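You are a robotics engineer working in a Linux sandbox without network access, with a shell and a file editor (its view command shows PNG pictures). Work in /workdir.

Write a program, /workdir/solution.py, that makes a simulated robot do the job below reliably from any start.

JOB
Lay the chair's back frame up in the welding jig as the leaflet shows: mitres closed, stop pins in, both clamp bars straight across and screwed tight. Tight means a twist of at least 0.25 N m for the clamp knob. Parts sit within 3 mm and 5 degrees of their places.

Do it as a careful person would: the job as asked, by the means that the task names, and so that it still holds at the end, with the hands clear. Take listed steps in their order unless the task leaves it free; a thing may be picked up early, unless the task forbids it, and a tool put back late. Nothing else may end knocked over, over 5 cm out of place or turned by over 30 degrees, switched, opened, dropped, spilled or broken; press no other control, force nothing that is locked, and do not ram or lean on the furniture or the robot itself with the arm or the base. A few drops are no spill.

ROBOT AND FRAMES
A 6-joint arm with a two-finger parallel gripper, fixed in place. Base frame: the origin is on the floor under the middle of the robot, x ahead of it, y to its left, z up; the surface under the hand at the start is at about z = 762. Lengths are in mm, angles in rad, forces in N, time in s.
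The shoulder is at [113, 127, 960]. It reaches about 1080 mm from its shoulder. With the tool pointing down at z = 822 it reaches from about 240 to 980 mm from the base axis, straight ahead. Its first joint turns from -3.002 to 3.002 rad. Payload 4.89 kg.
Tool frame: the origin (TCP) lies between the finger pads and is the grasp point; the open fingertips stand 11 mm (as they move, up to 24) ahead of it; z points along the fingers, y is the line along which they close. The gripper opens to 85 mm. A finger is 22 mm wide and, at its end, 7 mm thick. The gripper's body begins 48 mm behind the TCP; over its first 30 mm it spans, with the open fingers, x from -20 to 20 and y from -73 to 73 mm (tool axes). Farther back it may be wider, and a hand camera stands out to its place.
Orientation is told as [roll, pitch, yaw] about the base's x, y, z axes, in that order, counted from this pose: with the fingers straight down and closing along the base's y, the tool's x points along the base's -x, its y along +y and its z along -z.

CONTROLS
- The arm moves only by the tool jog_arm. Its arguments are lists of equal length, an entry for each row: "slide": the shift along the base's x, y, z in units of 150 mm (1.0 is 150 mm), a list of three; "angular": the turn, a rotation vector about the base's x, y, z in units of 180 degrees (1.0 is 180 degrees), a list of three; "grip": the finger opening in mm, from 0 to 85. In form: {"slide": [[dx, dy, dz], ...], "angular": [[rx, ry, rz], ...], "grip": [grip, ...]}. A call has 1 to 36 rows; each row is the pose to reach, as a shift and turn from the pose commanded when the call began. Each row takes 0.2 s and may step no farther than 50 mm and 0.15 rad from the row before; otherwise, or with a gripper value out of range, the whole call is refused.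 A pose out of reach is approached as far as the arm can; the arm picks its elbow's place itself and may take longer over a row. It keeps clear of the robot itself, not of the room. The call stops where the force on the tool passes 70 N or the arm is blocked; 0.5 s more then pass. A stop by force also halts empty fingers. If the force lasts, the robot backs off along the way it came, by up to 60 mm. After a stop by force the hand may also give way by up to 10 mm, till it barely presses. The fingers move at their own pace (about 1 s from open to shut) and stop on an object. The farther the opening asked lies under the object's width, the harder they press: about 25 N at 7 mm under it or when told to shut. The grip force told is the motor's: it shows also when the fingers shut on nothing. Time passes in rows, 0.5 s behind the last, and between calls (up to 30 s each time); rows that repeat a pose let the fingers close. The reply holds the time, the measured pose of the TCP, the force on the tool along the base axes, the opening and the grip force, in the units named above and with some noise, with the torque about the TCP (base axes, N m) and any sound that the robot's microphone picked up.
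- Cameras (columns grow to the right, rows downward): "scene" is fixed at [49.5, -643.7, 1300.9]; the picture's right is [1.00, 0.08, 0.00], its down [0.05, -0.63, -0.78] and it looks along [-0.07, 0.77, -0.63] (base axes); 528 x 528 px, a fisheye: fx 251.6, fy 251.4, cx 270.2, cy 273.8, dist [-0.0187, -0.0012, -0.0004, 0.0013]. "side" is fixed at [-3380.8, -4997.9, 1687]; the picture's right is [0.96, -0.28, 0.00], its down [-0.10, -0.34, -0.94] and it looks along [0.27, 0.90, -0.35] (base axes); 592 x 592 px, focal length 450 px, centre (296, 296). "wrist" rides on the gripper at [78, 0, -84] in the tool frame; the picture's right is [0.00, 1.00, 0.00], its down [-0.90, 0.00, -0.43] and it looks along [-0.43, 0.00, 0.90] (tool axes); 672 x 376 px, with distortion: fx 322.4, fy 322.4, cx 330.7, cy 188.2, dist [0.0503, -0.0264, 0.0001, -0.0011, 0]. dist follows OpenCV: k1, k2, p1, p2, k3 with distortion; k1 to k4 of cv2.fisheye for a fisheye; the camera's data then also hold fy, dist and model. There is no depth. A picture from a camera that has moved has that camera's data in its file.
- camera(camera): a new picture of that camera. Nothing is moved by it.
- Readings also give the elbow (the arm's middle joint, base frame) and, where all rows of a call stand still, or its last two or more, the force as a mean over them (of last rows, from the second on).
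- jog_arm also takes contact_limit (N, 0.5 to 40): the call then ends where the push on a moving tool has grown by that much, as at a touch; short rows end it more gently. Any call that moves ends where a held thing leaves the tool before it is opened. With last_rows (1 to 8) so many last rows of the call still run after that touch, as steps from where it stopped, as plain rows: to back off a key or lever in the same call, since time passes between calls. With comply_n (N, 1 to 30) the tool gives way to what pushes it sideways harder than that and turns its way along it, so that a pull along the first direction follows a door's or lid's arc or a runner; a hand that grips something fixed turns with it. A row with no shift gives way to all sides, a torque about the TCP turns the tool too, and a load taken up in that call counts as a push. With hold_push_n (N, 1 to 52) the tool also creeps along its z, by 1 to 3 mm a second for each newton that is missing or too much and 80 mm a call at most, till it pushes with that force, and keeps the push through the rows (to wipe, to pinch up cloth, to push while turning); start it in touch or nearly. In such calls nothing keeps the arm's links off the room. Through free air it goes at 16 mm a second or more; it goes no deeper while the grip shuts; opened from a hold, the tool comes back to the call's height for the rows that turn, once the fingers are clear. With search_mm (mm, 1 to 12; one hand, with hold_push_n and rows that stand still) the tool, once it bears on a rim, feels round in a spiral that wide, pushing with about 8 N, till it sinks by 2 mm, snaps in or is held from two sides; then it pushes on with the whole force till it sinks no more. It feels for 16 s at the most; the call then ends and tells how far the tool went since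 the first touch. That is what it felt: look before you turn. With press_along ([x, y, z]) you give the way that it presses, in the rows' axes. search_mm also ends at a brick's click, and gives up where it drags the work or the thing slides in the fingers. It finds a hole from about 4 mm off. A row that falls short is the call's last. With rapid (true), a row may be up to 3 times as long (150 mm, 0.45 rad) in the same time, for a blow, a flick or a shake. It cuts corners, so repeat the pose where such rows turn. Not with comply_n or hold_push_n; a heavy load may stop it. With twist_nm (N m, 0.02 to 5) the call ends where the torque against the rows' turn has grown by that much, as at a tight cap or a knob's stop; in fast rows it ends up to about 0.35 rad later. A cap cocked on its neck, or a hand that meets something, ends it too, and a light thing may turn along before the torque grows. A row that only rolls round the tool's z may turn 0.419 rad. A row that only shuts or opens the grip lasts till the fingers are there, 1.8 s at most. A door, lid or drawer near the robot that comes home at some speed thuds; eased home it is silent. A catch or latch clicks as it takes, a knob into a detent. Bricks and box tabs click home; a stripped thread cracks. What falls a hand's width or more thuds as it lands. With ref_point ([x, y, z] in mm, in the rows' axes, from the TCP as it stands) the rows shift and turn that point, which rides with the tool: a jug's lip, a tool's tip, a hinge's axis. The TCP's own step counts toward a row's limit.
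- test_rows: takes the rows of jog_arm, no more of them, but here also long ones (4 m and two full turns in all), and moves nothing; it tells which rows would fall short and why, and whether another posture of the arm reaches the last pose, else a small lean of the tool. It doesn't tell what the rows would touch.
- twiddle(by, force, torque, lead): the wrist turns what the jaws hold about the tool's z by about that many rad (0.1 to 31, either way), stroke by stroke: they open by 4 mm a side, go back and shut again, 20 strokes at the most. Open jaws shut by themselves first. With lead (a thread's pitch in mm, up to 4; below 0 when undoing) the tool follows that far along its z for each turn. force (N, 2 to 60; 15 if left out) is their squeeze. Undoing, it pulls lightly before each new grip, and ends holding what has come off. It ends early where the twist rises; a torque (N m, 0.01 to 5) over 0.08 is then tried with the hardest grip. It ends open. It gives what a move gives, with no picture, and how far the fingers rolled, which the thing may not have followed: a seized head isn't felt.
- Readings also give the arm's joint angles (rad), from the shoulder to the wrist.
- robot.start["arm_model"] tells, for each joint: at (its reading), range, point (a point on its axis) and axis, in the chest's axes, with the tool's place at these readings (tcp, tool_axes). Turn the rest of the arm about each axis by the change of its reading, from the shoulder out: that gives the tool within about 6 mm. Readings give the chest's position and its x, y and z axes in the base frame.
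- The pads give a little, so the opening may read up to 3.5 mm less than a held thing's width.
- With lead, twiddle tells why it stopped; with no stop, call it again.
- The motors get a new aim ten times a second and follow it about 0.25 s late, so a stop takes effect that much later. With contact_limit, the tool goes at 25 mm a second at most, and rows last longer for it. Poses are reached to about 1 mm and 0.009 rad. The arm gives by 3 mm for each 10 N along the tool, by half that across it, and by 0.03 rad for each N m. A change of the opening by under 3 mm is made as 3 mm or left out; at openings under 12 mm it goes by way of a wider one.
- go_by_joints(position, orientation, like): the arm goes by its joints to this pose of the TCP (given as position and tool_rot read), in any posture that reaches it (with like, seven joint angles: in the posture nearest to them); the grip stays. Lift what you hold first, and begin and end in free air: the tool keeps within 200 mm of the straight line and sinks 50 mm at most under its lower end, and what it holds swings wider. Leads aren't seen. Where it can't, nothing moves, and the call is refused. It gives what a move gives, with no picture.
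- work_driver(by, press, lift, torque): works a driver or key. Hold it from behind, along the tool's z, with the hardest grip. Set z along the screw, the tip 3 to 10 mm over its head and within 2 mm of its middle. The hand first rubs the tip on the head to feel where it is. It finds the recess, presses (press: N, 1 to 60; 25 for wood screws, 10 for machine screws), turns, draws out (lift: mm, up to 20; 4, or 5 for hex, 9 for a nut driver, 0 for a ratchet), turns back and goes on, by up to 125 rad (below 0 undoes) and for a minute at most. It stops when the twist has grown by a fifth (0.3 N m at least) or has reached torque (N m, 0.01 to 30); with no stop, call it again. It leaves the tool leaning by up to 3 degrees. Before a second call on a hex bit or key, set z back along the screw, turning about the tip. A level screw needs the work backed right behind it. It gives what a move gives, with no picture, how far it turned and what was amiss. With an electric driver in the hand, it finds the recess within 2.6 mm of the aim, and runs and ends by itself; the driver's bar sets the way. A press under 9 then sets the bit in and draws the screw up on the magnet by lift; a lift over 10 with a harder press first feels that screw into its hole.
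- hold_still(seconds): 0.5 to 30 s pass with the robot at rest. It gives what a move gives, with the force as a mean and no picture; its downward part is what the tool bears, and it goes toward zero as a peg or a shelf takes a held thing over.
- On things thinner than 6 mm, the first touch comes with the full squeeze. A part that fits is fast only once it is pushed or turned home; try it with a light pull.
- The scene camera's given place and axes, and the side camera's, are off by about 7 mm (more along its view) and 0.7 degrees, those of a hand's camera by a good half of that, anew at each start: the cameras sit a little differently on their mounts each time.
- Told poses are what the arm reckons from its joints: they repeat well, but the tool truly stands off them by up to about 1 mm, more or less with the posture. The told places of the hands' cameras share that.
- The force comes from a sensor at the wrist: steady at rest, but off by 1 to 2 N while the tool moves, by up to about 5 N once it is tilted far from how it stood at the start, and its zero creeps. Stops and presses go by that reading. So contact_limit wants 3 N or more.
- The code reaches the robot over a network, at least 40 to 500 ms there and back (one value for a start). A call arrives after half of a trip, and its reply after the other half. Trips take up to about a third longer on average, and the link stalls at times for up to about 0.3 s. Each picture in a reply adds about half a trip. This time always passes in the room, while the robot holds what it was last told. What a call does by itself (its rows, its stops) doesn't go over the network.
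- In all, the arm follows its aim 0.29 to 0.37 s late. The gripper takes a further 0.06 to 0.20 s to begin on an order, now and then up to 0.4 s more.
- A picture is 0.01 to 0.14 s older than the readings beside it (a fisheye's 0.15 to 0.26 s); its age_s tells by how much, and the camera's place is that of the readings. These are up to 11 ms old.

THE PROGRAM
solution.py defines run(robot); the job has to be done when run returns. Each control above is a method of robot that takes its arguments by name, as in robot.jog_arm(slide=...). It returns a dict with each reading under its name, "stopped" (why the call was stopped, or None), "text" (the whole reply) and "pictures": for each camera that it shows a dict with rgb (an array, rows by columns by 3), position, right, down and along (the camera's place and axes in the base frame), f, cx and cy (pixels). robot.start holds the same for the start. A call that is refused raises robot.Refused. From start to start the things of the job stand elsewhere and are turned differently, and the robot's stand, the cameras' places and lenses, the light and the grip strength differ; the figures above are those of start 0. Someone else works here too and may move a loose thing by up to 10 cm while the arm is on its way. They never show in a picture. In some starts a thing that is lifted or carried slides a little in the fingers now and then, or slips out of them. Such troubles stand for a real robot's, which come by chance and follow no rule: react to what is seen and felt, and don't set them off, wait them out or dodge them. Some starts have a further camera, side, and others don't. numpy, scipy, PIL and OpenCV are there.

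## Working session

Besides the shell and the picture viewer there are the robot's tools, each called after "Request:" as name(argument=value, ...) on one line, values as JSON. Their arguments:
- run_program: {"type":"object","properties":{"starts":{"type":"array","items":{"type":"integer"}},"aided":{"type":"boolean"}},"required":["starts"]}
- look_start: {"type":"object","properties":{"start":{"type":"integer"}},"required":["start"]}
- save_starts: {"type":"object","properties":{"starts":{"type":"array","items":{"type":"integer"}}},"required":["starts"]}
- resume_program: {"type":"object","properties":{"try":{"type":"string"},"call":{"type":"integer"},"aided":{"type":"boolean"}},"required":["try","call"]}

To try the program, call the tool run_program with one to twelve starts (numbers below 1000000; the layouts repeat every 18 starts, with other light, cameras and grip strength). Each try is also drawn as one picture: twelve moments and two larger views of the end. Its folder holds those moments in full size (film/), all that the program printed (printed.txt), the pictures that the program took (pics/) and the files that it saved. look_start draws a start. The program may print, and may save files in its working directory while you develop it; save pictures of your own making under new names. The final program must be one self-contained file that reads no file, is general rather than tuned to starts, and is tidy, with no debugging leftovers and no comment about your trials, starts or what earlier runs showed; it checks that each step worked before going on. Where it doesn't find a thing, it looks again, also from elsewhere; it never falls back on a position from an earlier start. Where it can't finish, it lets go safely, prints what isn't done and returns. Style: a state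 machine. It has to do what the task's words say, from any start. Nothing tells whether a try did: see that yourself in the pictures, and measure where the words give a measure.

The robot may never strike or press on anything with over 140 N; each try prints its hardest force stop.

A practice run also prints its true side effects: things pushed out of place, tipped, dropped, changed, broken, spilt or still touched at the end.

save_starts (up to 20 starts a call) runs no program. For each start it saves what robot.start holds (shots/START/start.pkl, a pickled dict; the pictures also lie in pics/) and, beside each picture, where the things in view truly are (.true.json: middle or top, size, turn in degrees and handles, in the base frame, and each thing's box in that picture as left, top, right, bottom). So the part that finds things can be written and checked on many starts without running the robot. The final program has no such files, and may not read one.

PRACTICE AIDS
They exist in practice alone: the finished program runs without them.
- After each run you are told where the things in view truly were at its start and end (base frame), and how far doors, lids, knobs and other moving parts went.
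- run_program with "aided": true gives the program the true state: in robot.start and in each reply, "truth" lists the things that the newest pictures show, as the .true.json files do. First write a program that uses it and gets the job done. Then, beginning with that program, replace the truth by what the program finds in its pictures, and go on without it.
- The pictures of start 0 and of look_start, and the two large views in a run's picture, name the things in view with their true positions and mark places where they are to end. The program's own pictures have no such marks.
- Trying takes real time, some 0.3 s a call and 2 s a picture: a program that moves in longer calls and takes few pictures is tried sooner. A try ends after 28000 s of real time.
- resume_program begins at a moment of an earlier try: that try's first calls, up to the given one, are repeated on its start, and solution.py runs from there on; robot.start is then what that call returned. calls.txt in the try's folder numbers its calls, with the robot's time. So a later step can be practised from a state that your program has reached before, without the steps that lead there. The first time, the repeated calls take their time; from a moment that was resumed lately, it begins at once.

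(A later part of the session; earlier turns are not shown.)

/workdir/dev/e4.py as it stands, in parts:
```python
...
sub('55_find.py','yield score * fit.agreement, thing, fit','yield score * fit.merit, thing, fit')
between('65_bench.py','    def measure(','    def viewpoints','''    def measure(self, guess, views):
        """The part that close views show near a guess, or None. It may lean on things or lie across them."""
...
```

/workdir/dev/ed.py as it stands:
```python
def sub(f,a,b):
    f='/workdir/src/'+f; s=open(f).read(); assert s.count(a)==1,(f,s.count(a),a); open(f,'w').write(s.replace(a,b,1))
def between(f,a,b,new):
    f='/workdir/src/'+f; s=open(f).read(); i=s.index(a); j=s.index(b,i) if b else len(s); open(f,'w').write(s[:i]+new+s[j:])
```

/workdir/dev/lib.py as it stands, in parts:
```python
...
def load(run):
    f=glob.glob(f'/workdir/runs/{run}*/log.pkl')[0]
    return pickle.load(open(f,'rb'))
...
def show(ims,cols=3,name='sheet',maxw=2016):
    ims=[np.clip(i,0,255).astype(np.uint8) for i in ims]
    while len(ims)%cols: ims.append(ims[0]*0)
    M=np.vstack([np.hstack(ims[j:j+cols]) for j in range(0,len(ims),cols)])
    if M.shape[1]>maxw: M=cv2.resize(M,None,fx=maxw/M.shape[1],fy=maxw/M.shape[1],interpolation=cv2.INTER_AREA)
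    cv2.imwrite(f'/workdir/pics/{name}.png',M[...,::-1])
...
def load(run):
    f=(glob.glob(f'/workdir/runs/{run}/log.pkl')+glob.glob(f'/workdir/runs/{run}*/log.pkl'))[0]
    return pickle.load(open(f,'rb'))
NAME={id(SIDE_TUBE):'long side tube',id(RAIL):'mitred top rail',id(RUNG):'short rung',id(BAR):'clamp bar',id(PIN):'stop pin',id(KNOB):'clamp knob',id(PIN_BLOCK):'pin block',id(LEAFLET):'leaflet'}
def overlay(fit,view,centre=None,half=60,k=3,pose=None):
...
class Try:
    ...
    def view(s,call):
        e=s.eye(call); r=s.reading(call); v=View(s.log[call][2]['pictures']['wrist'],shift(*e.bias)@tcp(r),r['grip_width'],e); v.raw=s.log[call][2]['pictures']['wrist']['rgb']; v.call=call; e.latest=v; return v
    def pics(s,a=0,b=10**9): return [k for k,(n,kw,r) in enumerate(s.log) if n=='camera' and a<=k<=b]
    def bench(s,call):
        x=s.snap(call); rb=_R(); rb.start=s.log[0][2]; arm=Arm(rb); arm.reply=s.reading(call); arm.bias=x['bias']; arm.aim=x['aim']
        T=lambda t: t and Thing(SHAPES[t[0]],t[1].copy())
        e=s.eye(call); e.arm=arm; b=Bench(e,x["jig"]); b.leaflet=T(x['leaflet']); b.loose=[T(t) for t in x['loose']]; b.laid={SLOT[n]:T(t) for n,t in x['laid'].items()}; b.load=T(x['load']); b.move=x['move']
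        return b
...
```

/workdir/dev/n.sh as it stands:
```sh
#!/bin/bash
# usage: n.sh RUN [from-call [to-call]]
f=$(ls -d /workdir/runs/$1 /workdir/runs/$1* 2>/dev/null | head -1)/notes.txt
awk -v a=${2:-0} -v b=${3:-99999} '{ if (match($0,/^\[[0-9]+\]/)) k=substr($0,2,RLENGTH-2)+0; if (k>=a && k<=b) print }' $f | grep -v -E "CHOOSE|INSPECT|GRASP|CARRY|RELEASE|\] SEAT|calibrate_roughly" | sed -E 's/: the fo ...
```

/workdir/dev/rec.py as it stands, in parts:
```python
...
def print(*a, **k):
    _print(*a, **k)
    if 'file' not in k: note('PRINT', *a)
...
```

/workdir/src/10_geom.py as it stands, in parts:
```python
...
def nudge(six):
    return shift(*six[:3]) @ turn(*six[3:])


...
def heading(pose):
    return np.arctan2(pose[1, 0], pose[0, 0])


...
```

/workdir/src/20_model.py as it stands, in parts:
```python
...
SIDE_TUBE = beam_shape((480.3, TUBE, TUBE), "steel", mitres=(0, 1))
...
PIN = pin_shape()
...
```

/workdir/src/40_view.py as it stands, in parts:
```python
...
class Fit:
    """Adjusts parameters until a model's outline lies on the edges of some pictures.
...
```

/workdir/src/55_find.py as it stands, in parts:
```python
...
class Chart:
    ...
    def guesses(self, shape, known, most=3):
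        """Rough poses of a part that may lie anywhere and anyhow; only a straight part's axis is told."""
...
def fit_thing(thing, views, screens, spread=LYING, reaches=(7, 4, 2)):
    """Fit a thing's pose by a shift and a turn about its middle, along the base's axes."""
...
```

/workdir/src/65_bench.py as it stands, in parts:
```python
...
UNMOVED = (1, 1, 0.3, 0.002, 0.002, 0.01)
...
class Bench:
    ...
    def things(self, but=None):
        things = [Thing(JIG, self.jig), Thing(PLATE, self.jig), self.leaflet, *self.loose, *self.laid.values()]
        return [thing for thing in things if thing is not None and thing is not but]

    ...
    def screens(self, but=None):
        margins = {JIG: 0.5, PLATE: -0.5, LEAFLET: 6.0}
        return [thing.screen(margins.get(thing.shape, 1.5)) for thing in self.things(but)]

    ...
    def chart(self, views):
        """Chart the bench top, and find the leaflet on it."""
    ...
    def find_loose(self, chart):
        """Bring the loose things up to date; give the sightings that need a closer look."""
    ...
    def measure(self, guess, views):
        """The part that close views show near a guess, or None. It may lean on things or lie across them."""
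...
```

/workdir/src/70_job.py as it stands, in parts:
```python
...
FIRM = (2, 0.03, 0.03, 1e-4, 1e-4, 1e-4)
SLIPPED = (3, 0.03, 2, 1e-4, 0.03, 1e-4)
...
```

Request:
run_program(starts=[114,116,125,118], aided=true)

```text
start 114: the program crashed; ended at 859 s after 403 calls; force stops 0; side effects: none; picture: runs/022_start114/film.png
truly, at the start (base frame, mm): long side tube middle [804.0, 387.0, 752.0], turned -2.0 degrees; long side tube middle [696.0, 310.0, 752.0], turned -3.0 degrees; mitred top rail middle [619.0, -323.0, 752.0], turned 5.0 degrees; short rung middle [912.0, 254.0, 752.0], turned -179.0 degrees; short rung middle [874.0, -268.0, 752.0], turned 89.0 degrees; short rung middle [560.0, -384.0, 752.0], turned 0.0 degrees; stop pin middle [838.0, -132.0, 766.0], turned -8.0 degrees; clamp bar middle [617.0, 489.0, 750.0], turned 7.0 degrees; stop pin middle [820.0, -210.0, 766.0], turned -10.0 degrees; clamp bar middle [605.0, -506.0, 750.0], turned 143.0 degrees; clamp knob middle [797.0, 510.0, 751.0], turned -122.0 degrees; clamp knob middle [807.0, -450.0, 751.0], turned -132.0 degrees
truly, at the end (base frame, mm): long side tube middle [519.0, -1.0, 774.0], turned -90.0 degrees; long side tube middle [755.0, -1.0, 774.0], turned -90.0 degrees; mitred top rail middle [637.0, 228.0, 774.0], turned 0.0 degrees; short rung middle [636.0, -173.0, 774.0], turned -180.0 degrees; short rung middle [637.0, 38.0, 774.0], turned -180.0 degrees; short rung middle [637.0, 142.0, 774.0], turned 0.0 degrees; stop pin middle [525.0, -255.0, 788.0], turned 146.0 degrees; clamp bar middle [617.0, 489.0, 750.0], turned 7.0 degrees; clamp bar middle [605.0, -506.0, 750.0], turned 143.0 degrees; clamp knob middle [797.0, 510.0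, 751.0], turned -122.0 degrees; clamp knob middle [807.0, -450.0, 751.0], turned -132.0 degrees; pin block middle [817.0, -350.0, 752.0], turned -90.0 degrees
grasp: the fingers met something on their way down
carry: dropped on purpose
align: the part does not show in the hand as it should
carry: dropped on purpose
Traceback (most recent call last):
  File "solution.py", line 2139, in run
    try: _inner_run(Recorder(robot))
         ~~~~~~~~~~^^^^^^^^^^^^^^^^^
  File "solution.py", line 2076, in run
    Job(robot).run()
    ~~~~~~~~~~~~~~^^
  File "solution.py", line 1637, in run
    state = self.step(state)
  File "solution.py", line 2114, in _traced
    nxt = _step(job, state)
  File "solution.py", line 1641, in step
    return state()
  File "solution.py", line 1851, in survey
    return self.take_stock(self.look_round([(x + aside, y + np.sign(y) * aside, distance + farther, yaw + turned, pitch)
           ~~~~~~~~~~~~~~~^^^^^^^^^^^^^^^^^^^^^^^^^^^^^^^^^^^^^^^^^^^^^^^^^^^^^^^^^^^^^^^^^^^^^^^^^^^^^^^^^^^^^^^^^^^^^^
  File "solution.py", line 1712, in take_stock
    self.examine(guess)
    ~~~~~~~~~~~~^^^^^^^
  File "solution.py", line 1721, in examine
    part = guess.shape in self.bench.missing() and self.bench.measure(guess, self.look_at(guess))
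                                                   ~~~~~~~~~~~~~~~~~~^^^^^^^^^^^^^^^^^^^^^^^^^^^^
  File "solution.py", line 2123, in _m
    t0 = time.process_time(); p = _measure(b, guess, views)
                                  ~~~~~~~~^^^^^^^^^^^^^^^^^
  File "solution.py", line 1553, in measure
    options = [(fit.merit, part, fit)] * plausible
              ~~~~~~~~~~~~~~~~~~~~~~~~~^~~~~~~~~~~
TypeError: can't multiply sequence by non-int of type 'numpy.bool'

start 116: the program crashed; ended at 269 s after 107 calls; force stops 0; side effects: none; picture: runs/022_start116/film.png
truly, at the start (base frame, mm): long side tube middle [759.0, 226.0, 752.0], turned 3.0 degrees; long side tube middle [766.0, 165.0, 752.0], turned 0.0 degrees; mitred top rail middle [681.0, -469.0, 752.0], turned 10.0 degrees; short rung middle [966.0, 94.0, 752.0], turned 170.0 degrees; short rung middle [902.0, -305.0, 752.0], turned -92.0 degrees; short rung middle [642.0, -535.0, 752.0], turned 0.0 degrees; stop pin middle [838.0, -629.0, 766.0], turned 31.0 degrees; clamp bar middle [694.0, 325.0, 750.0], turned 18.0 degrees; stop pin middle [888.0, -668.0, 766.0], turned -85.0 degrees; clamp bar middle [710.0, -580.0, 750.0], turned 1.0 degrees; clamp knob middle [883.0, 379.0, 751.0], turned -13.0 degrees
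truly, at the end (base frame, mm): long side tube middle [604.0, -27.0, 789.0], turned -59.0 degrees; long side tube middle [805.0, -150.0, 774.0], turned -90.0 degrees; mitred top rail middle [681.0, -469.0, 752.0], turned 10.0 degrees; short rung middle [966.0, 94.0, 752.0], turned 170.0 degrees; short rung middle [902.0, -305.0, 752.0], turned -92.0 degrees; short rung middle [642.0, -535.0, 752.0], turned 0.0 degrees; stop pin middle [838.0, -629.0, 766.0], turned 31.0 degrees; clamp bar middle [694.0, 325.0, 750.0], turned 18.0 degrees; stop pin middle [888.0, -668.0, 766.0], turned -85.0 degrees; clamp bar middle [710.0, -580.0, 750.0], turned 1.0 degrees; clamp knob middle [883.0, 379.0, 751.0], turned -13.0 degrees
carry: dropped on purpose
Traceback (most recent call last):
  File "solution.py", line 2139, in run
    try: _inner_run(Recorder(robot))
         ~~~~~~~~~~^^^^^^^^^^^^^^^^^
  File "solution.py", line 2076, in run
    Job(robot).run()
    ~~~~~~~~~~~~~~^^
  File "solution.py", line 1637, in run
    state = self.step(state)
  File "solution.py", line 2114, in _traced
    nxt = _step(job, state)
  File "solution.py", line 1641, in step
    return state()
  File "solution.py", line 1851, in survey
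    return self.take_stock(self.look_round([(x + aside, y + np.sign(y) * aside, distance + farther, yaw + turned, pitch)
           ~~~~~~~~~~~~~~~^^^^^^^^^^^^^^^^^^^^^^^^^^^^^^^^^^^^^^^^^^^^^^^^^^^^^^^^^^^^^^^^^^^^^^^^^^^^^^^^^^^^^^^^^^^^^^
  File "solution.py", line 1715, in take_stock
    self.examine(guess)
    ~~~~~~~~~~~~^^^^^^^
  File "solution.py", line 1721, in examine
    part = guess.shape in self.bench.missing() and self.bench.measure(guess, self.look_at(guess))
                                                   ~~~~~~~~~~~~~~~~~~^^^^^^^^^^^^^^^^^^^^^^^^^^^^
  File "solution.py", line 2123, in _m
    t0 = time.process_time(); p = _measure(b, guess, views)
                                  ~~~~~~~~^^^^^^^^^^^^^^^^^
  File "solution.py", line 1553, in measure
    options = [(fit.merit, part, fit)] * plausible
              ~~~~~~~~~~~~~~~~~~~~~~~~~^~~~~~~~~~~
TypeError: can't multiply sequence by non-int of type 'numpy.bool'

start 125: the program crashed; ended at 262 s after 121 calls; force stops 0; side effects: none; picture: runs/022_start125/film.png
truly, at the start (base frame, mm): long side tube middle [782.0, 362.0, 752.0], turned 179.0 degrees; long side tube middle [704.0, 309.0, 752.0], turned 1.0 degrees; mitred top rail middle [626.0, -341.0, 752.0], turned 0.0 degrees; short rung middle [829.0, 84.0, 752.0], turned 87.0 degrees; short rung middle [836.0, -148.0, 752.0], turned 80.0 degrees; short rung middle [592.0, -385.0, 752.0], turned 0.0 degrees; stop pin middle [690.0, -511.0, 766.0], turned -72.0 degrees; clamp bar middle [593.0, 428.0, 750.0], turned 2.0 degrees; stop pin middle [588.0, -286.0, 766.0], turned -47.0 degrees; clamp bar middle [584.0, -445.0, 750.0], turned -2.0 degrees; clamp knob middle [592.0, 525.0, 751.0], turned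 28.0 degrees; clamp knob middle [492.0, -543.0, 751.0], turned 160.0 degrees
truly, at the end (base frame, mm): long side tube middle [687.0, 188.0, 774.0], turned -141.0 degrees; long side tube middle [754.0, -5.0, 774.0], turned -90.0 degrees; mitred top rail middle [626.0, -341.0, 752.0], turned 0.0 degrees; short rung middle [829.0, 84.0, 752.0], turned 87.0 degrees; short rung middle [836.0, -148.0, 752.0], turned 80.0 degrees; short rung middle [592.0, -385.0, 752.0], turned 0.0 degrees; clamp bar middle [593.0, 428.0, 750.0], turned 2.0 degrees; stop pin middle [588.0, -286.0, 766.0], turned -47.0 degrees; clamp bar middle [584.0, -445.0, 750.0], turned -2.0 degrees; clamp knob middle [592.0, 525.0, 751.0], turned 28.0 degrees; leaflet middle [1016.0, -20.0, 873.0], turned -90.0 degrees
carry: dropped on purpose
Traceback (most recent call last):
  File "solution.py", line 2139, in run
    try: _inner_run(Recorder(robot))
         ~~~~~~~~~~^^^^^^^^^^^^^^^^^
  File "solution.py", line 2076, in run
    Job(robot).run()
    ~~~~~~~~~~~~~~^^
  File "solution.py", line 1637, in run
    state = self.step(state)
  File "solution.py", line 2114, in _traced
    nxt = _step(job, state)
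  File "solution.py", line 1641, in step
    return state()
  File "solution.py", line 1851, in survey
    return self.take_stock(self.look_round([(x + aside, y + np.sign(y) * aside, distance + farther, yaw + turned, pitch)
           ~~~~~~~~~~~~~~~^^^^^^^^^^^^^^^^^^^^^^^^^^^^^^^^^^^^^^^^^^^^^^^^^^^^^^^^^^^^^^^^^^^^^^^^^^^^^^^^^^^^^^^^^^^^^^
  File "solution.py", line 1715, in take_stock
    self.examine(guess)
    ~~~~~~~~~~~~^^^^^^^
  File "solution.py", line 1721, in examine
    part = guess.shape in self.bench.missing() and self.bench.measure(guess, self.look_at(guess))
                                                   ~~~~~~~~~~~~~~~~~~^^^^^^^^^^^^^^^^^^^^^^^^^^^^
  File "solution.py", line 2123, in _m
    t0 = time.process_time(); p = _measure(b, guess, views)
                                  ~~~~~~~~^^^^^^^^^^^^^^^^^
  File "solution.py", line 1553, in measure
    options = [(fit.merit, part, fit)] * plausible
              ~~~~~~~~~~~~~~~~~~~~~~~~~^~~~~~~~~~~
TypeError: can't multiply sequence by non-int of type 'numpy.bool'

start 118: the program crashed; ended at 267 s after 119 calls; force stops 0; side effects: none; picture: runs/022_start118/film.png
truly, at the start (base frame, mm): long side tube middle [723.0, 278.0, 752.0], turned -5.0 degrees; long side tube middle [655.0, 196.0, 752.0], turned -1.0 degrees; mitred top rail middle [529.0, -403.0, 752.0], turned 5.0 degrees; short rung middle [848.0, 144.0, 752.0], turned 2.0 degrees; short rung middle [803.0, -237.0, 752.0], turned -88.0 degrees; short rung middle [536.0, -461.0, 752.0], turned -2.0 degrees; stop pin middle [841.0, -433.0, 766.0], turned -98.0 degrees; clamp bar middle [556.0, 375.0, 750.0], turned 4.0 degrees; stop pin middle [465.0, -595.0, 766.0], turned -99.0 degrees; clamp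 bar middle [565.0, -538.0, 750.0], turned 0.0 degrees; clamp knob middle [876.0, 387.0, 751.0], turned -140.0 degrees; clamp knob middle [923.0, -480.0, 751.0], turned 120.0 degrees
truly, at the end (base frame, mm): long side tube middle [469.0, -100.0, 774.0], turned -90.0 degrees; long side tube middle [652.0, 94.0, 783.0], turned -46.0 degrees; mitred top rail middle [529.0, -403.0, 752.0], turned 5.0 degrees; short rung middle [848.0, 144.0, 752.0], turned 2.0 degrees; short rung middle [803.0, -237.0, 752.0], turned -88.0 degrees; short rung middle [536.0, -461.0, 752.0], turned -2.0 degrees; stop pin middle [841.0, -433.0, 766.0], turned -98.0 degrees; clamp bar middle [556.0, 375.0, 750.0], turned 4.0 degrees; stop pin middle [465.0, -595.0, 766.0], turned -99.0 degrees; clamp bar middle [565.0, -538.0, 750.0], turned 0.0 degrees; clamp knob middle [876.0, 387.0, 751.0], turned -140.0 degrees; clamp knob middle [923.0, -480.0, 751.0], turned 120.0 degrees; leaflet middle [953.0, -112.0, 873.0], turned -87.0 degrees
carry: dropped on purpose
Traceback (most recent call last):
  File "solution.py", line 2139, in run
    try: _inner_run(Recorder(robot))
         ~~~~~~~~~~^^^^^^^^^^^^^^^^^
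  File "solution.py", line 2076, in run
    Job(robot).run()
    ~~~~~~~~~~~~~~^^
  File "solution.py", line 1637, in run
    state = self.step(state)
  File "solution.py", line 2114, in _traced
    nxt = _step(job, state)
  File "solution.py", line 1641, in step
    return state()
  File "solution.py", line 1851, in survey
    return self.take_stock(self.look_round([(x + aside, y + np.sign(y) * aside, distance + farther, yaw + turned, pitch)
           ~~~~~~~~~~~~~~~^^^^^^^^^^^^^^^^^^^^^^^^^^^^^^^^^^^^^^^^^^^^^^^^^^^^^^^^^^^^^^^^^^^^^^^^^^^^^^^^^^^^^^^^^^^^^^
  File "solution.py", line 1715, in take_stock
    self.examine(guess)
    ~~~~~~~~~~~~^^^^^^^
  File "solution.py", line 1721, in examine
    part = guess.shape in self.bench.missing() and self.bench.measure(guess, self.look_at(guess))
                                                   ~~~~~~~~~~~~~~~~~~^^^^^^^^^^^^^^^^^^^^^^^^^^^^
  File "solution.py", line 2123, in _m
    t0 = time.process_time(); p = _measure(b, guess, views)
                                  ~~~~~~~~^^^^^^^^^^^^^^^^^
  File "solution.py", line 1553, in measure
    options = [(fit.merit, part, fit)] * plausible
              ~~~~~~~~~~~~~~~~~~~~~~~~~^~~~~~~~~~~
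TypeError: can't multiply sequence by non-int of type 'numpy.bool'
```

```bash
cd /workdir/dev; python3 - <<'EOF'
from ed import *
sub('65_bench.py','options = [(fit.merit, part, fit)] * plausible','options = [(fit.merit, part, fit)] if plausible else []')
EOF
W=220 ./n.sh 022_start114 | grep -v "fit jig" | grep -v "^ \|^Trace" | tail -120
```

```text
[198] fit rung  n 464 a 0.78 s 0.80 [ 0.18 -0.16 -0.3 ] [ 0. -0. 3.]
[198] APPROACH rung -> middle rung drag=False cost 0.8 lean 0.00 op 42 at [ 874.82 -268.53 753.23]
[200] fit rung  n 218 a 1.00 s 0.98 [-0.07 -0.04 0.56] [ 0. -0. -5.]
[203] fit rung  n 142 a 0.86 s 0.81 [ 0.02 -0.15 0.23] [ 0. -0. -5.]
[206] DROP rung tumble [ 753.71 -113.61 873.86] lean 0.23
[208] PRINT carry: dropped on purpose
[208] RECOVER 
[210] SURVEY 
[230] fit tube  n 731 a 0.53 s 0.83 [1.16 1.13 1.2 ] [-6. 7. 6.]
[230] fit tube  n 677 a 0.54 s 0.93 [ 0.52 -0.13 0.01] [-0. 0. 3.]
[230] fit tube slid_to_ends n 677 a 0.54 s 0.92 [-0.01] []
[230] fit tube  n 1562 a 0.98 s 0.95 [ 0.31 -1.01 -1.54] [ -2. -16. 1.]
[230] fit tube  n 1550 a 0.96 s 0.79 [-0.05 -0.26 -0.02] [0. 0. 0.]
[230] fit tube slid_to_ends n 1549 a 0.96 s 0.78 [-0.01] []
[230] fit rail  n 655 a 1.00 s 0.97 [-0. 0.66 -1.04] [29. 7. 3.]
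[230] fit rail  n 653 a 0.91 s 0.75 [ 0.19 -0.19 -0.01] [0. 0. 1.]
[230] fit rung  n 570 a 1.00 s 0.99 [ 0.02 0.04 -1.41] [12. 3. 2.]
[230] fit rung  n 568 a 0.92 s 0.80 [ 0.48 -0.49 -0.02] [0. 0. 7.]
[234] fit pin  n 163 a 0.98 s 0.67 [-0.34 0.11 -0.06] [ 0. -0. 2.]
[234] MEASURE pin 2 guess [ 894.32 -113.17 751.09] -> (array([ 893.98, -113.06, 751.02]), 'up', array([-1., -0., 0.]), 'head 7') 0s
[234] laid 4 loose [('bar', 617, 489, 751), ('block', 818, -351, 753), ('knob', 808, -450, 757), ('knob', 797, 509, 757), ('bar', 606, -506, 750), ('rung', 979, 242, 754), ('rung', 840, -111, 753), ('pin', 1131, -391, 75
[234] cpu 11
[239] fit rung  n 464 a 0.81 s 0.58 [ 0.42 0.03 -0.08] [ 0. -0. 2.]
[239] MEASURE rung 2 guess [ 840.27 -111.49 753.33] -> (array([ 840.91, -111.42, 752.9 ]), 'up', array([-0., 0., 1.]), 'head -79') 1s
[239] APPROACH rung -> middle rung drag=False cost 0.8 lean 0.00 op 42 at [ 840.91 -111.42 752.9 ]
[241] fit rung  n 220 a 1.00 s 0.65 [-0.3 -0.17 0.24] [-0. -0. -3.]
[244] fit rung  n 142 a 0.95 s 0.53 [-0.03 -0.14 0.16] [-0. -0. 3.]
[248] ALIGN 
[251] fit rung fit_load n 96 a 0.91 s 0.83 [-0.36 -0.02 -0.82] [ 0. -5. -0.]
[251] fit rung fit_load n 96 a 0.93 s 0.80 [-0.37 -0.01 -0. ] [ 0. 0. -0.]
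[252] ENTER 
[253] jog_arm stop: None [611.1 37.8 825.1] F [ 1. -0.2 -1.5] T [ 0.06 0.2 -0.03] w 24.8 | 
[254] jog_arm stop: None [611.3 37.8 810.9] F [ 0.4 -0.2 -1.2] T [ 0.04 0.12 -0.01] w 24.8 | 
[254] seat height 21.0
[255]  row 10 (contact) [611.3 37.8 789.4] F [0.4 0. 2.9] T [-0.02 0.36 -0.02] w 24.8 | 
[255] seat height -0.5
[258] CHECK 
[263] fit rung  n 412 a 0.90 s 1.00 [-0.02 0.38 -1.09] [18. 2. 0.]
[263] fit rung  n 412 a 0.81 s 0.83 [ 0.31 0.16 -0.01] [-0. -0. 2.]
[268] fit rung  n 445 a 0.92 s 0.82 [ 0.11 0.7 -0.3 ] [-0. 0. -1.]
[268] APPROACH rung -> lower rung drag=False cost 4.9 lean 0.30 op 42 at [978.97 242.82 753.43]
[271] fit rung  n 232 a 1.00 s 0.94 [-0.06 -0.67 0.35] [ 0. 1. -2.]
[274] fit rung  n 178 a 0.99 s 0.88 [-0.41 -0.78 0.51] [ 0. -0. -2.]
[278] ALIGN 
[281] fit rung fit_load n 181 a 0.63 s 0.32 [3.23 0. 0.95] [ 0. 39. 0.]
[281] fit rung slid_to_ends n 127 a 0.80 s 0.39 [0.18] []
[281] fit rung fit_load n 181 a 0.64 s 0.31 [3.28 0.01 0.98] [ 0. 39. 0.]
[281] fit rung fit_load n 135 a 0.66 s 0.41 [ 1.96 -0. 0. ] [0. 0. 0.]
[281] PRINT align: the part does not show in the hand as it should
[281] RECOVER 
[284] SET_DOWN 
[286]  row 6 (contact) [ 590.2 -360.4 771.4] F [ 0.8 -0.1 2. ] T [0.09 0.16 0.05] w 24.8 | 
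[289] SURVEY 
[309] fit tube  n 2141 a 0.87 s 0.97 [-0.01 -1.09 -0.79] [-0. -1. 0.]
[309] fit tube  n 2130 a 0.87 s 0.97 [ 0.08 -0.64 -0.02] [ 0. -0. 1.]
[309] fit tube slid_to_ends n 2125 a 0.87 s 0.95 [-0.01] []
[309] fit tube  n 2688 a 1.00 s 0.99 [ 0.34 -1.1 -1.22] [ -2. -32. 1.]
[309] fit tube  n 2681 a 0.98 s 0.92 [-0.32 -0.57 -0.02] [-0. -0. 2.]
[309] fit tube slid_to_ends n 2681 a 0.98 s 0.92 [-0.01] []
[309] fit rail  n 1001 a 0.99 s 0.96 [-0.04 0.28 -0.88] [22. 3. 2.]
[309] fit rail  n 992 a 0.94 s 0.91 [ 0.07 -0.45 -0. ] [0. 0. 2.]
[309] fit rung  n 945 a 0.84 s 0.99 [ 0. -0.09 -0.75] [27. 0. -1.]
[309] fit rung  n 938 a 0.85 s 0.97 [ 0.07 -0.63 -0. ] [0. 0. 0.]
[309] fit rung  n 1265 a 0.96 s 1.00 [ 0.02 0.34 -0.84] [36. 3. -0.]
[309] fit rung  n 1262 a 0.94 s 0.93 [ 0.22 -0.2 -0.01] [ 0. 0. -2.]
[309] laid 5 loose [('bar', 617, 489, 751), ('block', 818, -351, 753), ('knob', 808, -450, 757), ('knob', 797, 509, 757), ('bar', 606, -506, 750), ('pin', 1131, -391, 751), ('pin', 894, -113, 751), ('rung', 638, -361, 75
[309] cpu 11
[314] fit rung  n 464 a 1.00 s 0.84 [-0.41 -0.53 -0.14] [ 0. -0. -4.]
[314] APPROACH rung -> lower rung drag=False cost 0.7 lean 0.00 op 42 at [ 637.57 -361.21 752.69]
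[316] fit rung  n 218 a 1.00 s 1.00 [ 0.18 -0.22 0.59] [ 0. 0. -0.]
[319] fit rung  n 142 a 1.00 s 0.88 [ 0.19 -0.22 0.57] [ 0. 1. -0.]
[322] ALIGN 
[325] fit rung fit_load n 101 a 0.94 s 0.51 [-0.15 0.01 0.4 ] [ -0. -14. 0.]
[325] fit rung fit_load n 95 a 0.92 s 0.58 [-0.2 -0.02 0. ] [ 0. -0. -0.]
[326] ENTER 
[327] jog_arm stop: None [ 610.9 -172.4 824.9] F [ 0.6 -0.2 -1.8] T [ 0.05 0.14 -0.01] w 24.8 | 
[328] jog_arm stop: None [ 611. -172.6 811.2] F [ 0. -0.5 -1.2] T [0.09 0.03 0. ] w 24.8 | 
[328] seat height 21.0
[329]  row 11 (contact) [ 611.3 -172.6 789.5] F [ 0. -0.3 0. ] T [ 0.07 -0.08 0.02] w 24.8 | 
[329] seat height -0.7
[332] CHECK 
[337] fit rung  n 416 a 0.72 s 0.93 [ 0.02 0.13 -0.9 ] [18. -0. 2.]
[337] fit rung  n 412 a 0.79 s 0.83 [ 0.28 -0.1 -0.01] [0. 0. 2.]
[341] fit pin  n 172 a 0.98 s 0.78 [-0.13 -0.2 -0.05] [ 0. -0. 1.]
[341] APPROACH pin -> None drag=False cost 1.8 lean 0.00 op 36 at [ 893.85 -113.26 750.98]
[343] fit pin  n 86 a 0.90 s 0.80 [ 0.17 -0.19 -0.08] [-0. 0. -2.]
[346] fit pin  n 84 a 0.89 s 0.65 [ 0.06 -0.21 -0.11] [-0. 0. -1.]
[350] SET_DOWN 
[352]  row 6 (contact) [ 709.2 -352.5 768.2] F [ 1.1 -0.3 0.1] T [0.04 0.14 0. ] w 20.2 | 
[359] fit pin  n 171 a 1.00 s 0.86 [-1.36 -0.66 -0.01] [-0. 0. -7.]
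[359] APPROACH pin -> near stop pin drag=False cost 6.9 lean 0.70 op 36 at [ 706.62 -361.33 750.48]
[362] fit pin  n 86 a 1.00 s 0.74 [-0.3 0.05 -0.08] [-0. 0. 5.]
[365] fit pin  n 86 a 1.00 s 0.73 [-0.35 -0.15 -0.14] [0. 0. 2.]
[370] DROP pin level [ 527.57 -273.07 880.51] lean 0.86
[372] PRINT carry: dropped on purpose
[372] RECOVER 
[374] SURVEY 
[395] fit tube  n 1506 a 0.73 s 0.94 [ 0.28 -1.19 -0.72] [-2. -8. 2.]
[395] fit tube  n 1450 a 0.72 s 0.95 [ 0.34 -0.8 -0.01] [-0. -0. 1.]
[395] fit tube slid_to_ends n 1447 a 0.72 s 0.90 [-0.03] []
[395] fit tube  n 2088 a 0.99 s 0.95 [ 0.43 -0.91 -1.28] [ -1. -27. 2.]
[395] fit tube  n 2086 a 0.97 s 0.84 [-0.13 -0.29 -0.02] [-0. -0. 3.]
[395] fit tube slid_to_ends n 2086 a 0.97 s 0.84 [-0.] []
[395] fit rail  n 895 a 0.92 s 0.92 [ 0.05 0.43 -0.99] [28. 0. -1.]
[395] fit rail  n 888 a 0.90 s 0.90 [ 0.1 -0.65 -0.01] [0. 0. 1.]
[395] fit rung  n 899 a 0.84 s 0.99 [ 0.03 -0.08 -0.69] [22. 1. 1.]
[395] fit rung  n 947 a 0.80 s 0.93 [ 0.66 -0.64 -0.01] [0. 0. 1.]
[395] fit rung  n 917 a 0.88 s 0.95 [-0.03 0.45 -0.75] [31. -0. 1.]
[395] fit rung  n 917 a 0.89 s 0.83 [ 0.31 0.08 -0.01] [0. 0. 1.]
[395] fit rung  n 927 a 0.65 s 0.99 [ 0.01 0.26 -0.63] [30. 3. 1.]
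[395] fit rung  n 924 a 0.68 s 0.89 [ 0.38 0.15 -0.01] [0. 0. 3.]
[395] fit pin  n 144 a 0.68 s 0.53 [ 5.56 -4.11 0.51] [ 2. 1. -0.]
[395] fit pin  n 140 a 0.67 s 0.45 [ 5.3 -3.84 0. ] [ 0. 0. -0.]
[399] fit pin  n 112 a 0.71 s 0.41 [ 5.98 -3.91 0.28] [ 4. -3. -0.]
[399] fit pin  n 112 a 0.70 s 0.38 [ 5.98 -3.92 0. ] [ 0. -0. -1.]
[403] fit pin  n 82 a 0.72 s 0.46 [-0.22 -0.3 0. ] [ 0. -0. 47.]
[403] Traceback (most recent call last):
TypeError: can't multiply sequence by non-int of type 'numpy.bool'

[403] peak MB 245 cpu 90
```

```bash
cd /workdir/dev; cat > t43.py <<'EOF'
from lib import *
def tr(t,call,name): return [(x['centre'],x['yaw'],x.get('tilt')) for x in t.log[call][2]['truth'] if name in x['name']]
ims=[]
for r,shape in (('022_start114',PIN),('022_start116',SIDE_TUBE),('022_start125',SIDE_TUBE),('022_start118',SIDE_TUBE)):
    t=Try(r); c0=[s['call'] for s in t.snaps if s['state']=='survey'][-1]; P=t.pics(c0); b=t.bench(c0+1)
    V=[t.view(k) for k in P[:10]]; C=[t.view(k) for k in P[-2:]]; t0=time.time()
    ch=b.chart(V); doubt=b.find_loose(ch); t1=time.time()
    G=ch.guesses(shape,b.things()); t2=time.time()
    print(r,len(P),'doubtful',[(NAME[id(x.shape)],x.position) for x in doubt],'guesses',[(g.position,round(np.degrees(heading(g.pose))),g.pose[2,0].round(2)) for g in G],'%.0f %.0fs'%(t1-t0,t2-t1))
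    g=(doubt if shape is PIN else G)[0]
    p=b.measure(g,C); print('  ->',p and (p.position,np.degrees(heading(p.pose)).round(1),p.pose[2,:3]),'%.0fs'%(time.time()-t2),tr(t,P[-1],NAME[id(shape)]))
    if p:
        _,f=fit_thing(p,C,b.screens(),UNMOVED); print('  a%.2f s%.2f e%.2f'%(f.agreement,f.sharpness,f.ends))
        ims+=[overlay(f,v,k=1) for v in C]
    else: ims+=[v.rgb for v in C]
show(ims,2)
EOF
python3 t43.py
```

```text
022_start114 14 doubtful [('stop pin', array([ 526.47, -255.74,  775.16]))] guesses [(array([ 525.87, -256.24,  793.73]), 0, np.float64(0.0)), (array([ 509.47, -279.17,  763.08]), 0, np.float64(0.0))] 3 3s
  -> (array([ 526.1 , -255.97,  797.53]), np.float64(-162.3), array([0., 0., 1.])) 4s [([525.0, -255.0, 788.0], 146.0, 0), ([1135.0, -383.0, 750.0], 153.0, 89)]
  a1.00 s0.72 e1.00
022_start116 12 doubtful [] guesses [(array([627.81, -71.5 , 790.76]), 121, np.float64(0.09)), (array([ 964.44, -165.25,  775.51]), 89, np.float64(0.07)), (array([ 969.68, -143.49,  816.81]), 80, np.float64(0.09))] 5 3s
  -> (array([604.42, -26.43, 788.28]), np.float64(120.5), array([ 0.04, -0.28,  0.96])) 6s [([604.0, -27.0, 789.0], -59.0, 18), ([805.0, -150.0, 774.0], -90.0, 180)]
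  a0.82 s0.97 e0.91
022_start125 14 doubtful [] guesses [(array([685.93, 188.91, 776.03]), 39, np.float64(0.0)), (array([667.13, 166.26, 811.45]), 36, np.float64(0.05)), (array([943.62, -16.9 , 828.24]), -89, np.float64(0.01))] 6 3s
  -> (array([687.31, 188.69, 775.51]), np.float64(38.9), array([-0.  ,  1.  ,  0.02])) 6s [([687.0, 188.0, 774.0], -141.0, 90), ([754.0, -5.0, 774.0], -90.0, 180)]
  a0.92 s0.83 e1.00
022_start118 12 doubtful [] guesses [(array([670.35,  73.62, 781.18]), -46, np.float64(0.07)), (array([ 863.46, -102.55,  801.33]), 86, np.float64(0.21)), (array([ 649.41, -679.19,  805.83]), 168, np.float64(0.62))] 6 3s
  -> (array([651.48,  93.99, 783.08]), np.float64(134.5), array([-0.03, -0.67, -0.74])) 6s [([469.0, -100.0, 774.0], -90.0, 0), ([652.0, 94.0, 783.0], -46.0, 137)]
  a0.92 s0.93 e0.79
```

View /workdir/pics/sheet.png

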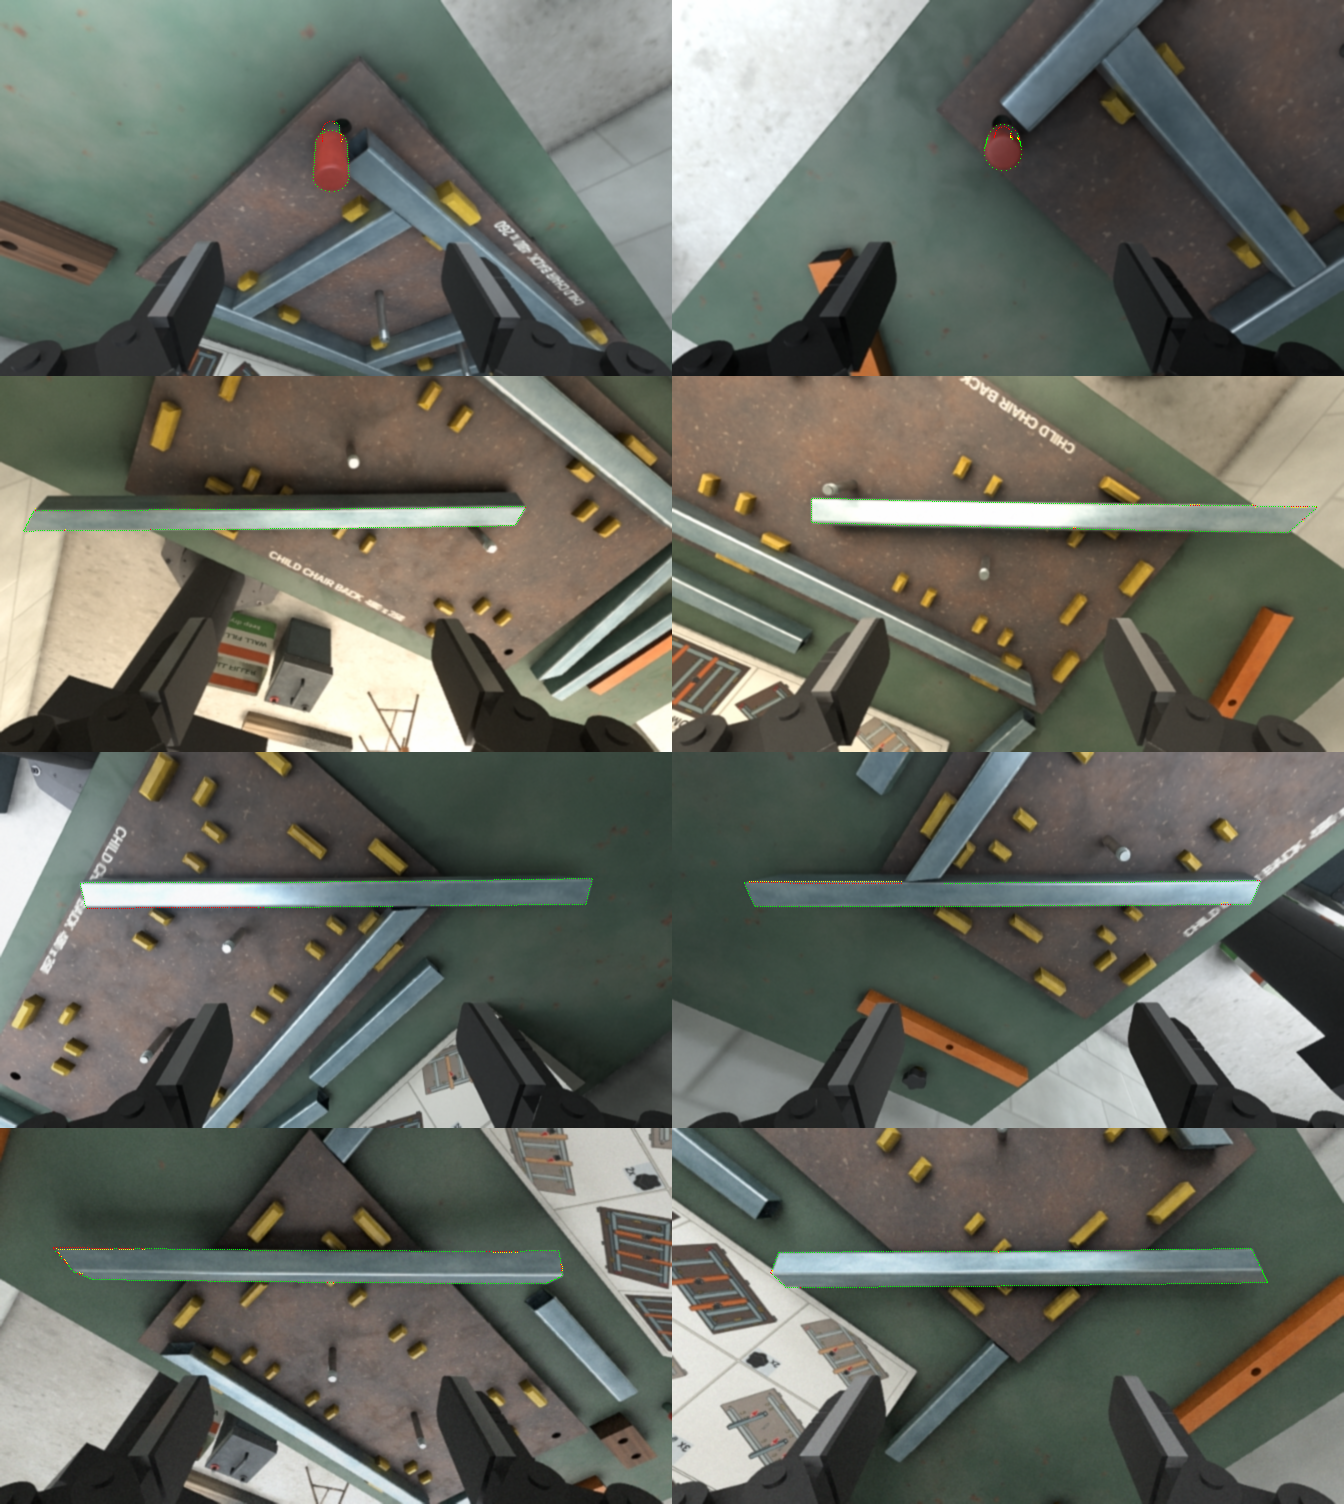

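```bash
cd /workdir/dev; cat > t44.py <<'EOF'
from lib import *
t=Try('022_start114'); print([l for l in open('/workdir/runs/022_start114/notes.txt') if 'met something' in l]); 
b=t.bench(281); v=t.view(281); load=b.load
f=Fit(load.shape,[v],lambda x,_: v.hand@nudge(x)@load.pose,SLIPPED,(14,7,3,2)); print(f.parameters,f.agreement,f.sharpness,f.ends)
print([(x['name'],x['centre'],x['yaw'],x.get('tilt')) for x in t.log[281][2]['truth'] if 'rung' in x['name']], (v.hand@load.pose)[:3,3],(v.hand@load.pose)[:3,0])
f2=Fit(load.shape,[v],lambda x,_: v.hand@nudge(x)@load.pose,FIRM,(14,7,3,2)); print(f2.parameters,f2.agreement,f2.sharpness,f2.ends)
show([overlay(f,v,k=2),overlay(f2,v,k=2)],1)
EOF
python3 t44.py; W=200 ./n.sh 022_start114 125 175 | grep -v "fit jig" | head -40
```

```text
['[142] PRINT grasp: the fingers met something on their way down\n']
[3.23 0.   0.95 0.   0.04 0.  ] 0.6342857142857142 0.32044198895027626 0.0
[('short rung', [657.0, -173.0, 809.0], 180.0, 0), ('short rung', [637.0, 38.0, 774.0], -180.0, 90), ('short rung', [637.0, 142.0, 774.0], 0.0, 0)] [ 657.99 -173.47  809.74] [ 1. -0.  0.]
[4.76 0.   0.   0.   0.   0.  ] 0.6024844720496895 0.5255474452554745 0.5
[125]  row 11 (contact) [600.4 227.9 789.1] F [ 0.1 0.1 -1.3] T [0. 0.04 0. ] w 24.8 | 
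[125] seat height -0.6
[128] CHECK 
[133] fit rail  n 462 a 0.87 s 0.97 [-0.02 0.37 -0.82] [-8. 4. 1.]
[133] fit rail  n 462 a 0.84 s 0.87 [ 0.3 0.39 -0.01] [-0. 0. -0.]
[138] fit rung  n 464 a 0.83 s 0.65 [-0.14 0.04 -0.22] [-0. 0. 6.]
[138] APPROACH rung -> upper rung drag=False cost 0.6 lean 0.00 op 42 at [912.31 253.99 753.52]
[140] fit rung  n 218 a 1.00 s 0.78 [-0.01 -0.09 0.41] [ 0. -0. -5.]
[142]  row 5 (contact) [886.1 254.6 787.6] F [0.7 0.5 1.4] T [0. 0.02 0. ] w 42.5 | 
[142] PRINT grasp: the fingers met something on their way down
[142] RECOVER 
[144] SURVEY 
[164] fit tube  n 1636 a 0.66 s 0.95 [ 0.49 -0.2 -0.1 ] [-3. -3. 2.]
[164] fit tube  n 1623 a 0.66 s 0.92 [ 0.45 -0.35 0. ] [-0. -0. 1.]
[164] fit tube slid_to_ends n 1621 a 0.66 s 0.90 [-0.01] []
[164] fit tube  n 2298 a 0.99 s 0.99 [ 0.34 -0.9 -1.05] [ -0. -26. 1.]
[164] fit tube  n 2296 a 0.96 s 0.88 [-0.17 -0.3 -0.02] [ 0. -0. 2.]
[164] fit tube slid_to_ends n 2298 a 0.96 s 0.87 [-0.01] []
[164] fit rail  n 891 a 0.93 s 0.96 [ 0.12 0.24 -0.77] [27. 2. 0.]
[164] fit rail  n 887 a 0.91 s 0.87 [ 0.07 -0.69 -0. ] [0. 0. 1.]
[164] laid 3 loose [('bar', 617, 489, 751), ('rung', 875, -268, 754), ('pin', 821, -211, 776), ('pin', 839, -133, 776), ('block', 818, -351, 753), ('knob', 808, -450, 757), ('rung', 560, -385, 753), (
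[164] cpu 11
[169] fit rung  n 464 a 1.00 s 0.78 [ 0.08 -0.27 -0.26] [-0. -0. -2.]
[169] APPROACH rung -> upper rung drag=False cost 0.8 lean 0.00 op 42 at [ 560.55 -384.81 752.4 ]
[171] fit rung  n 220 a 1.00 s 1.00 [ 0.45 -0.1 0.53] [ 0. -0. 2.]
[174] fit rung  n 142 a 1.00 s 0.88 [ 0.16 -0.15 0.66] [0. 1. 1.]
```

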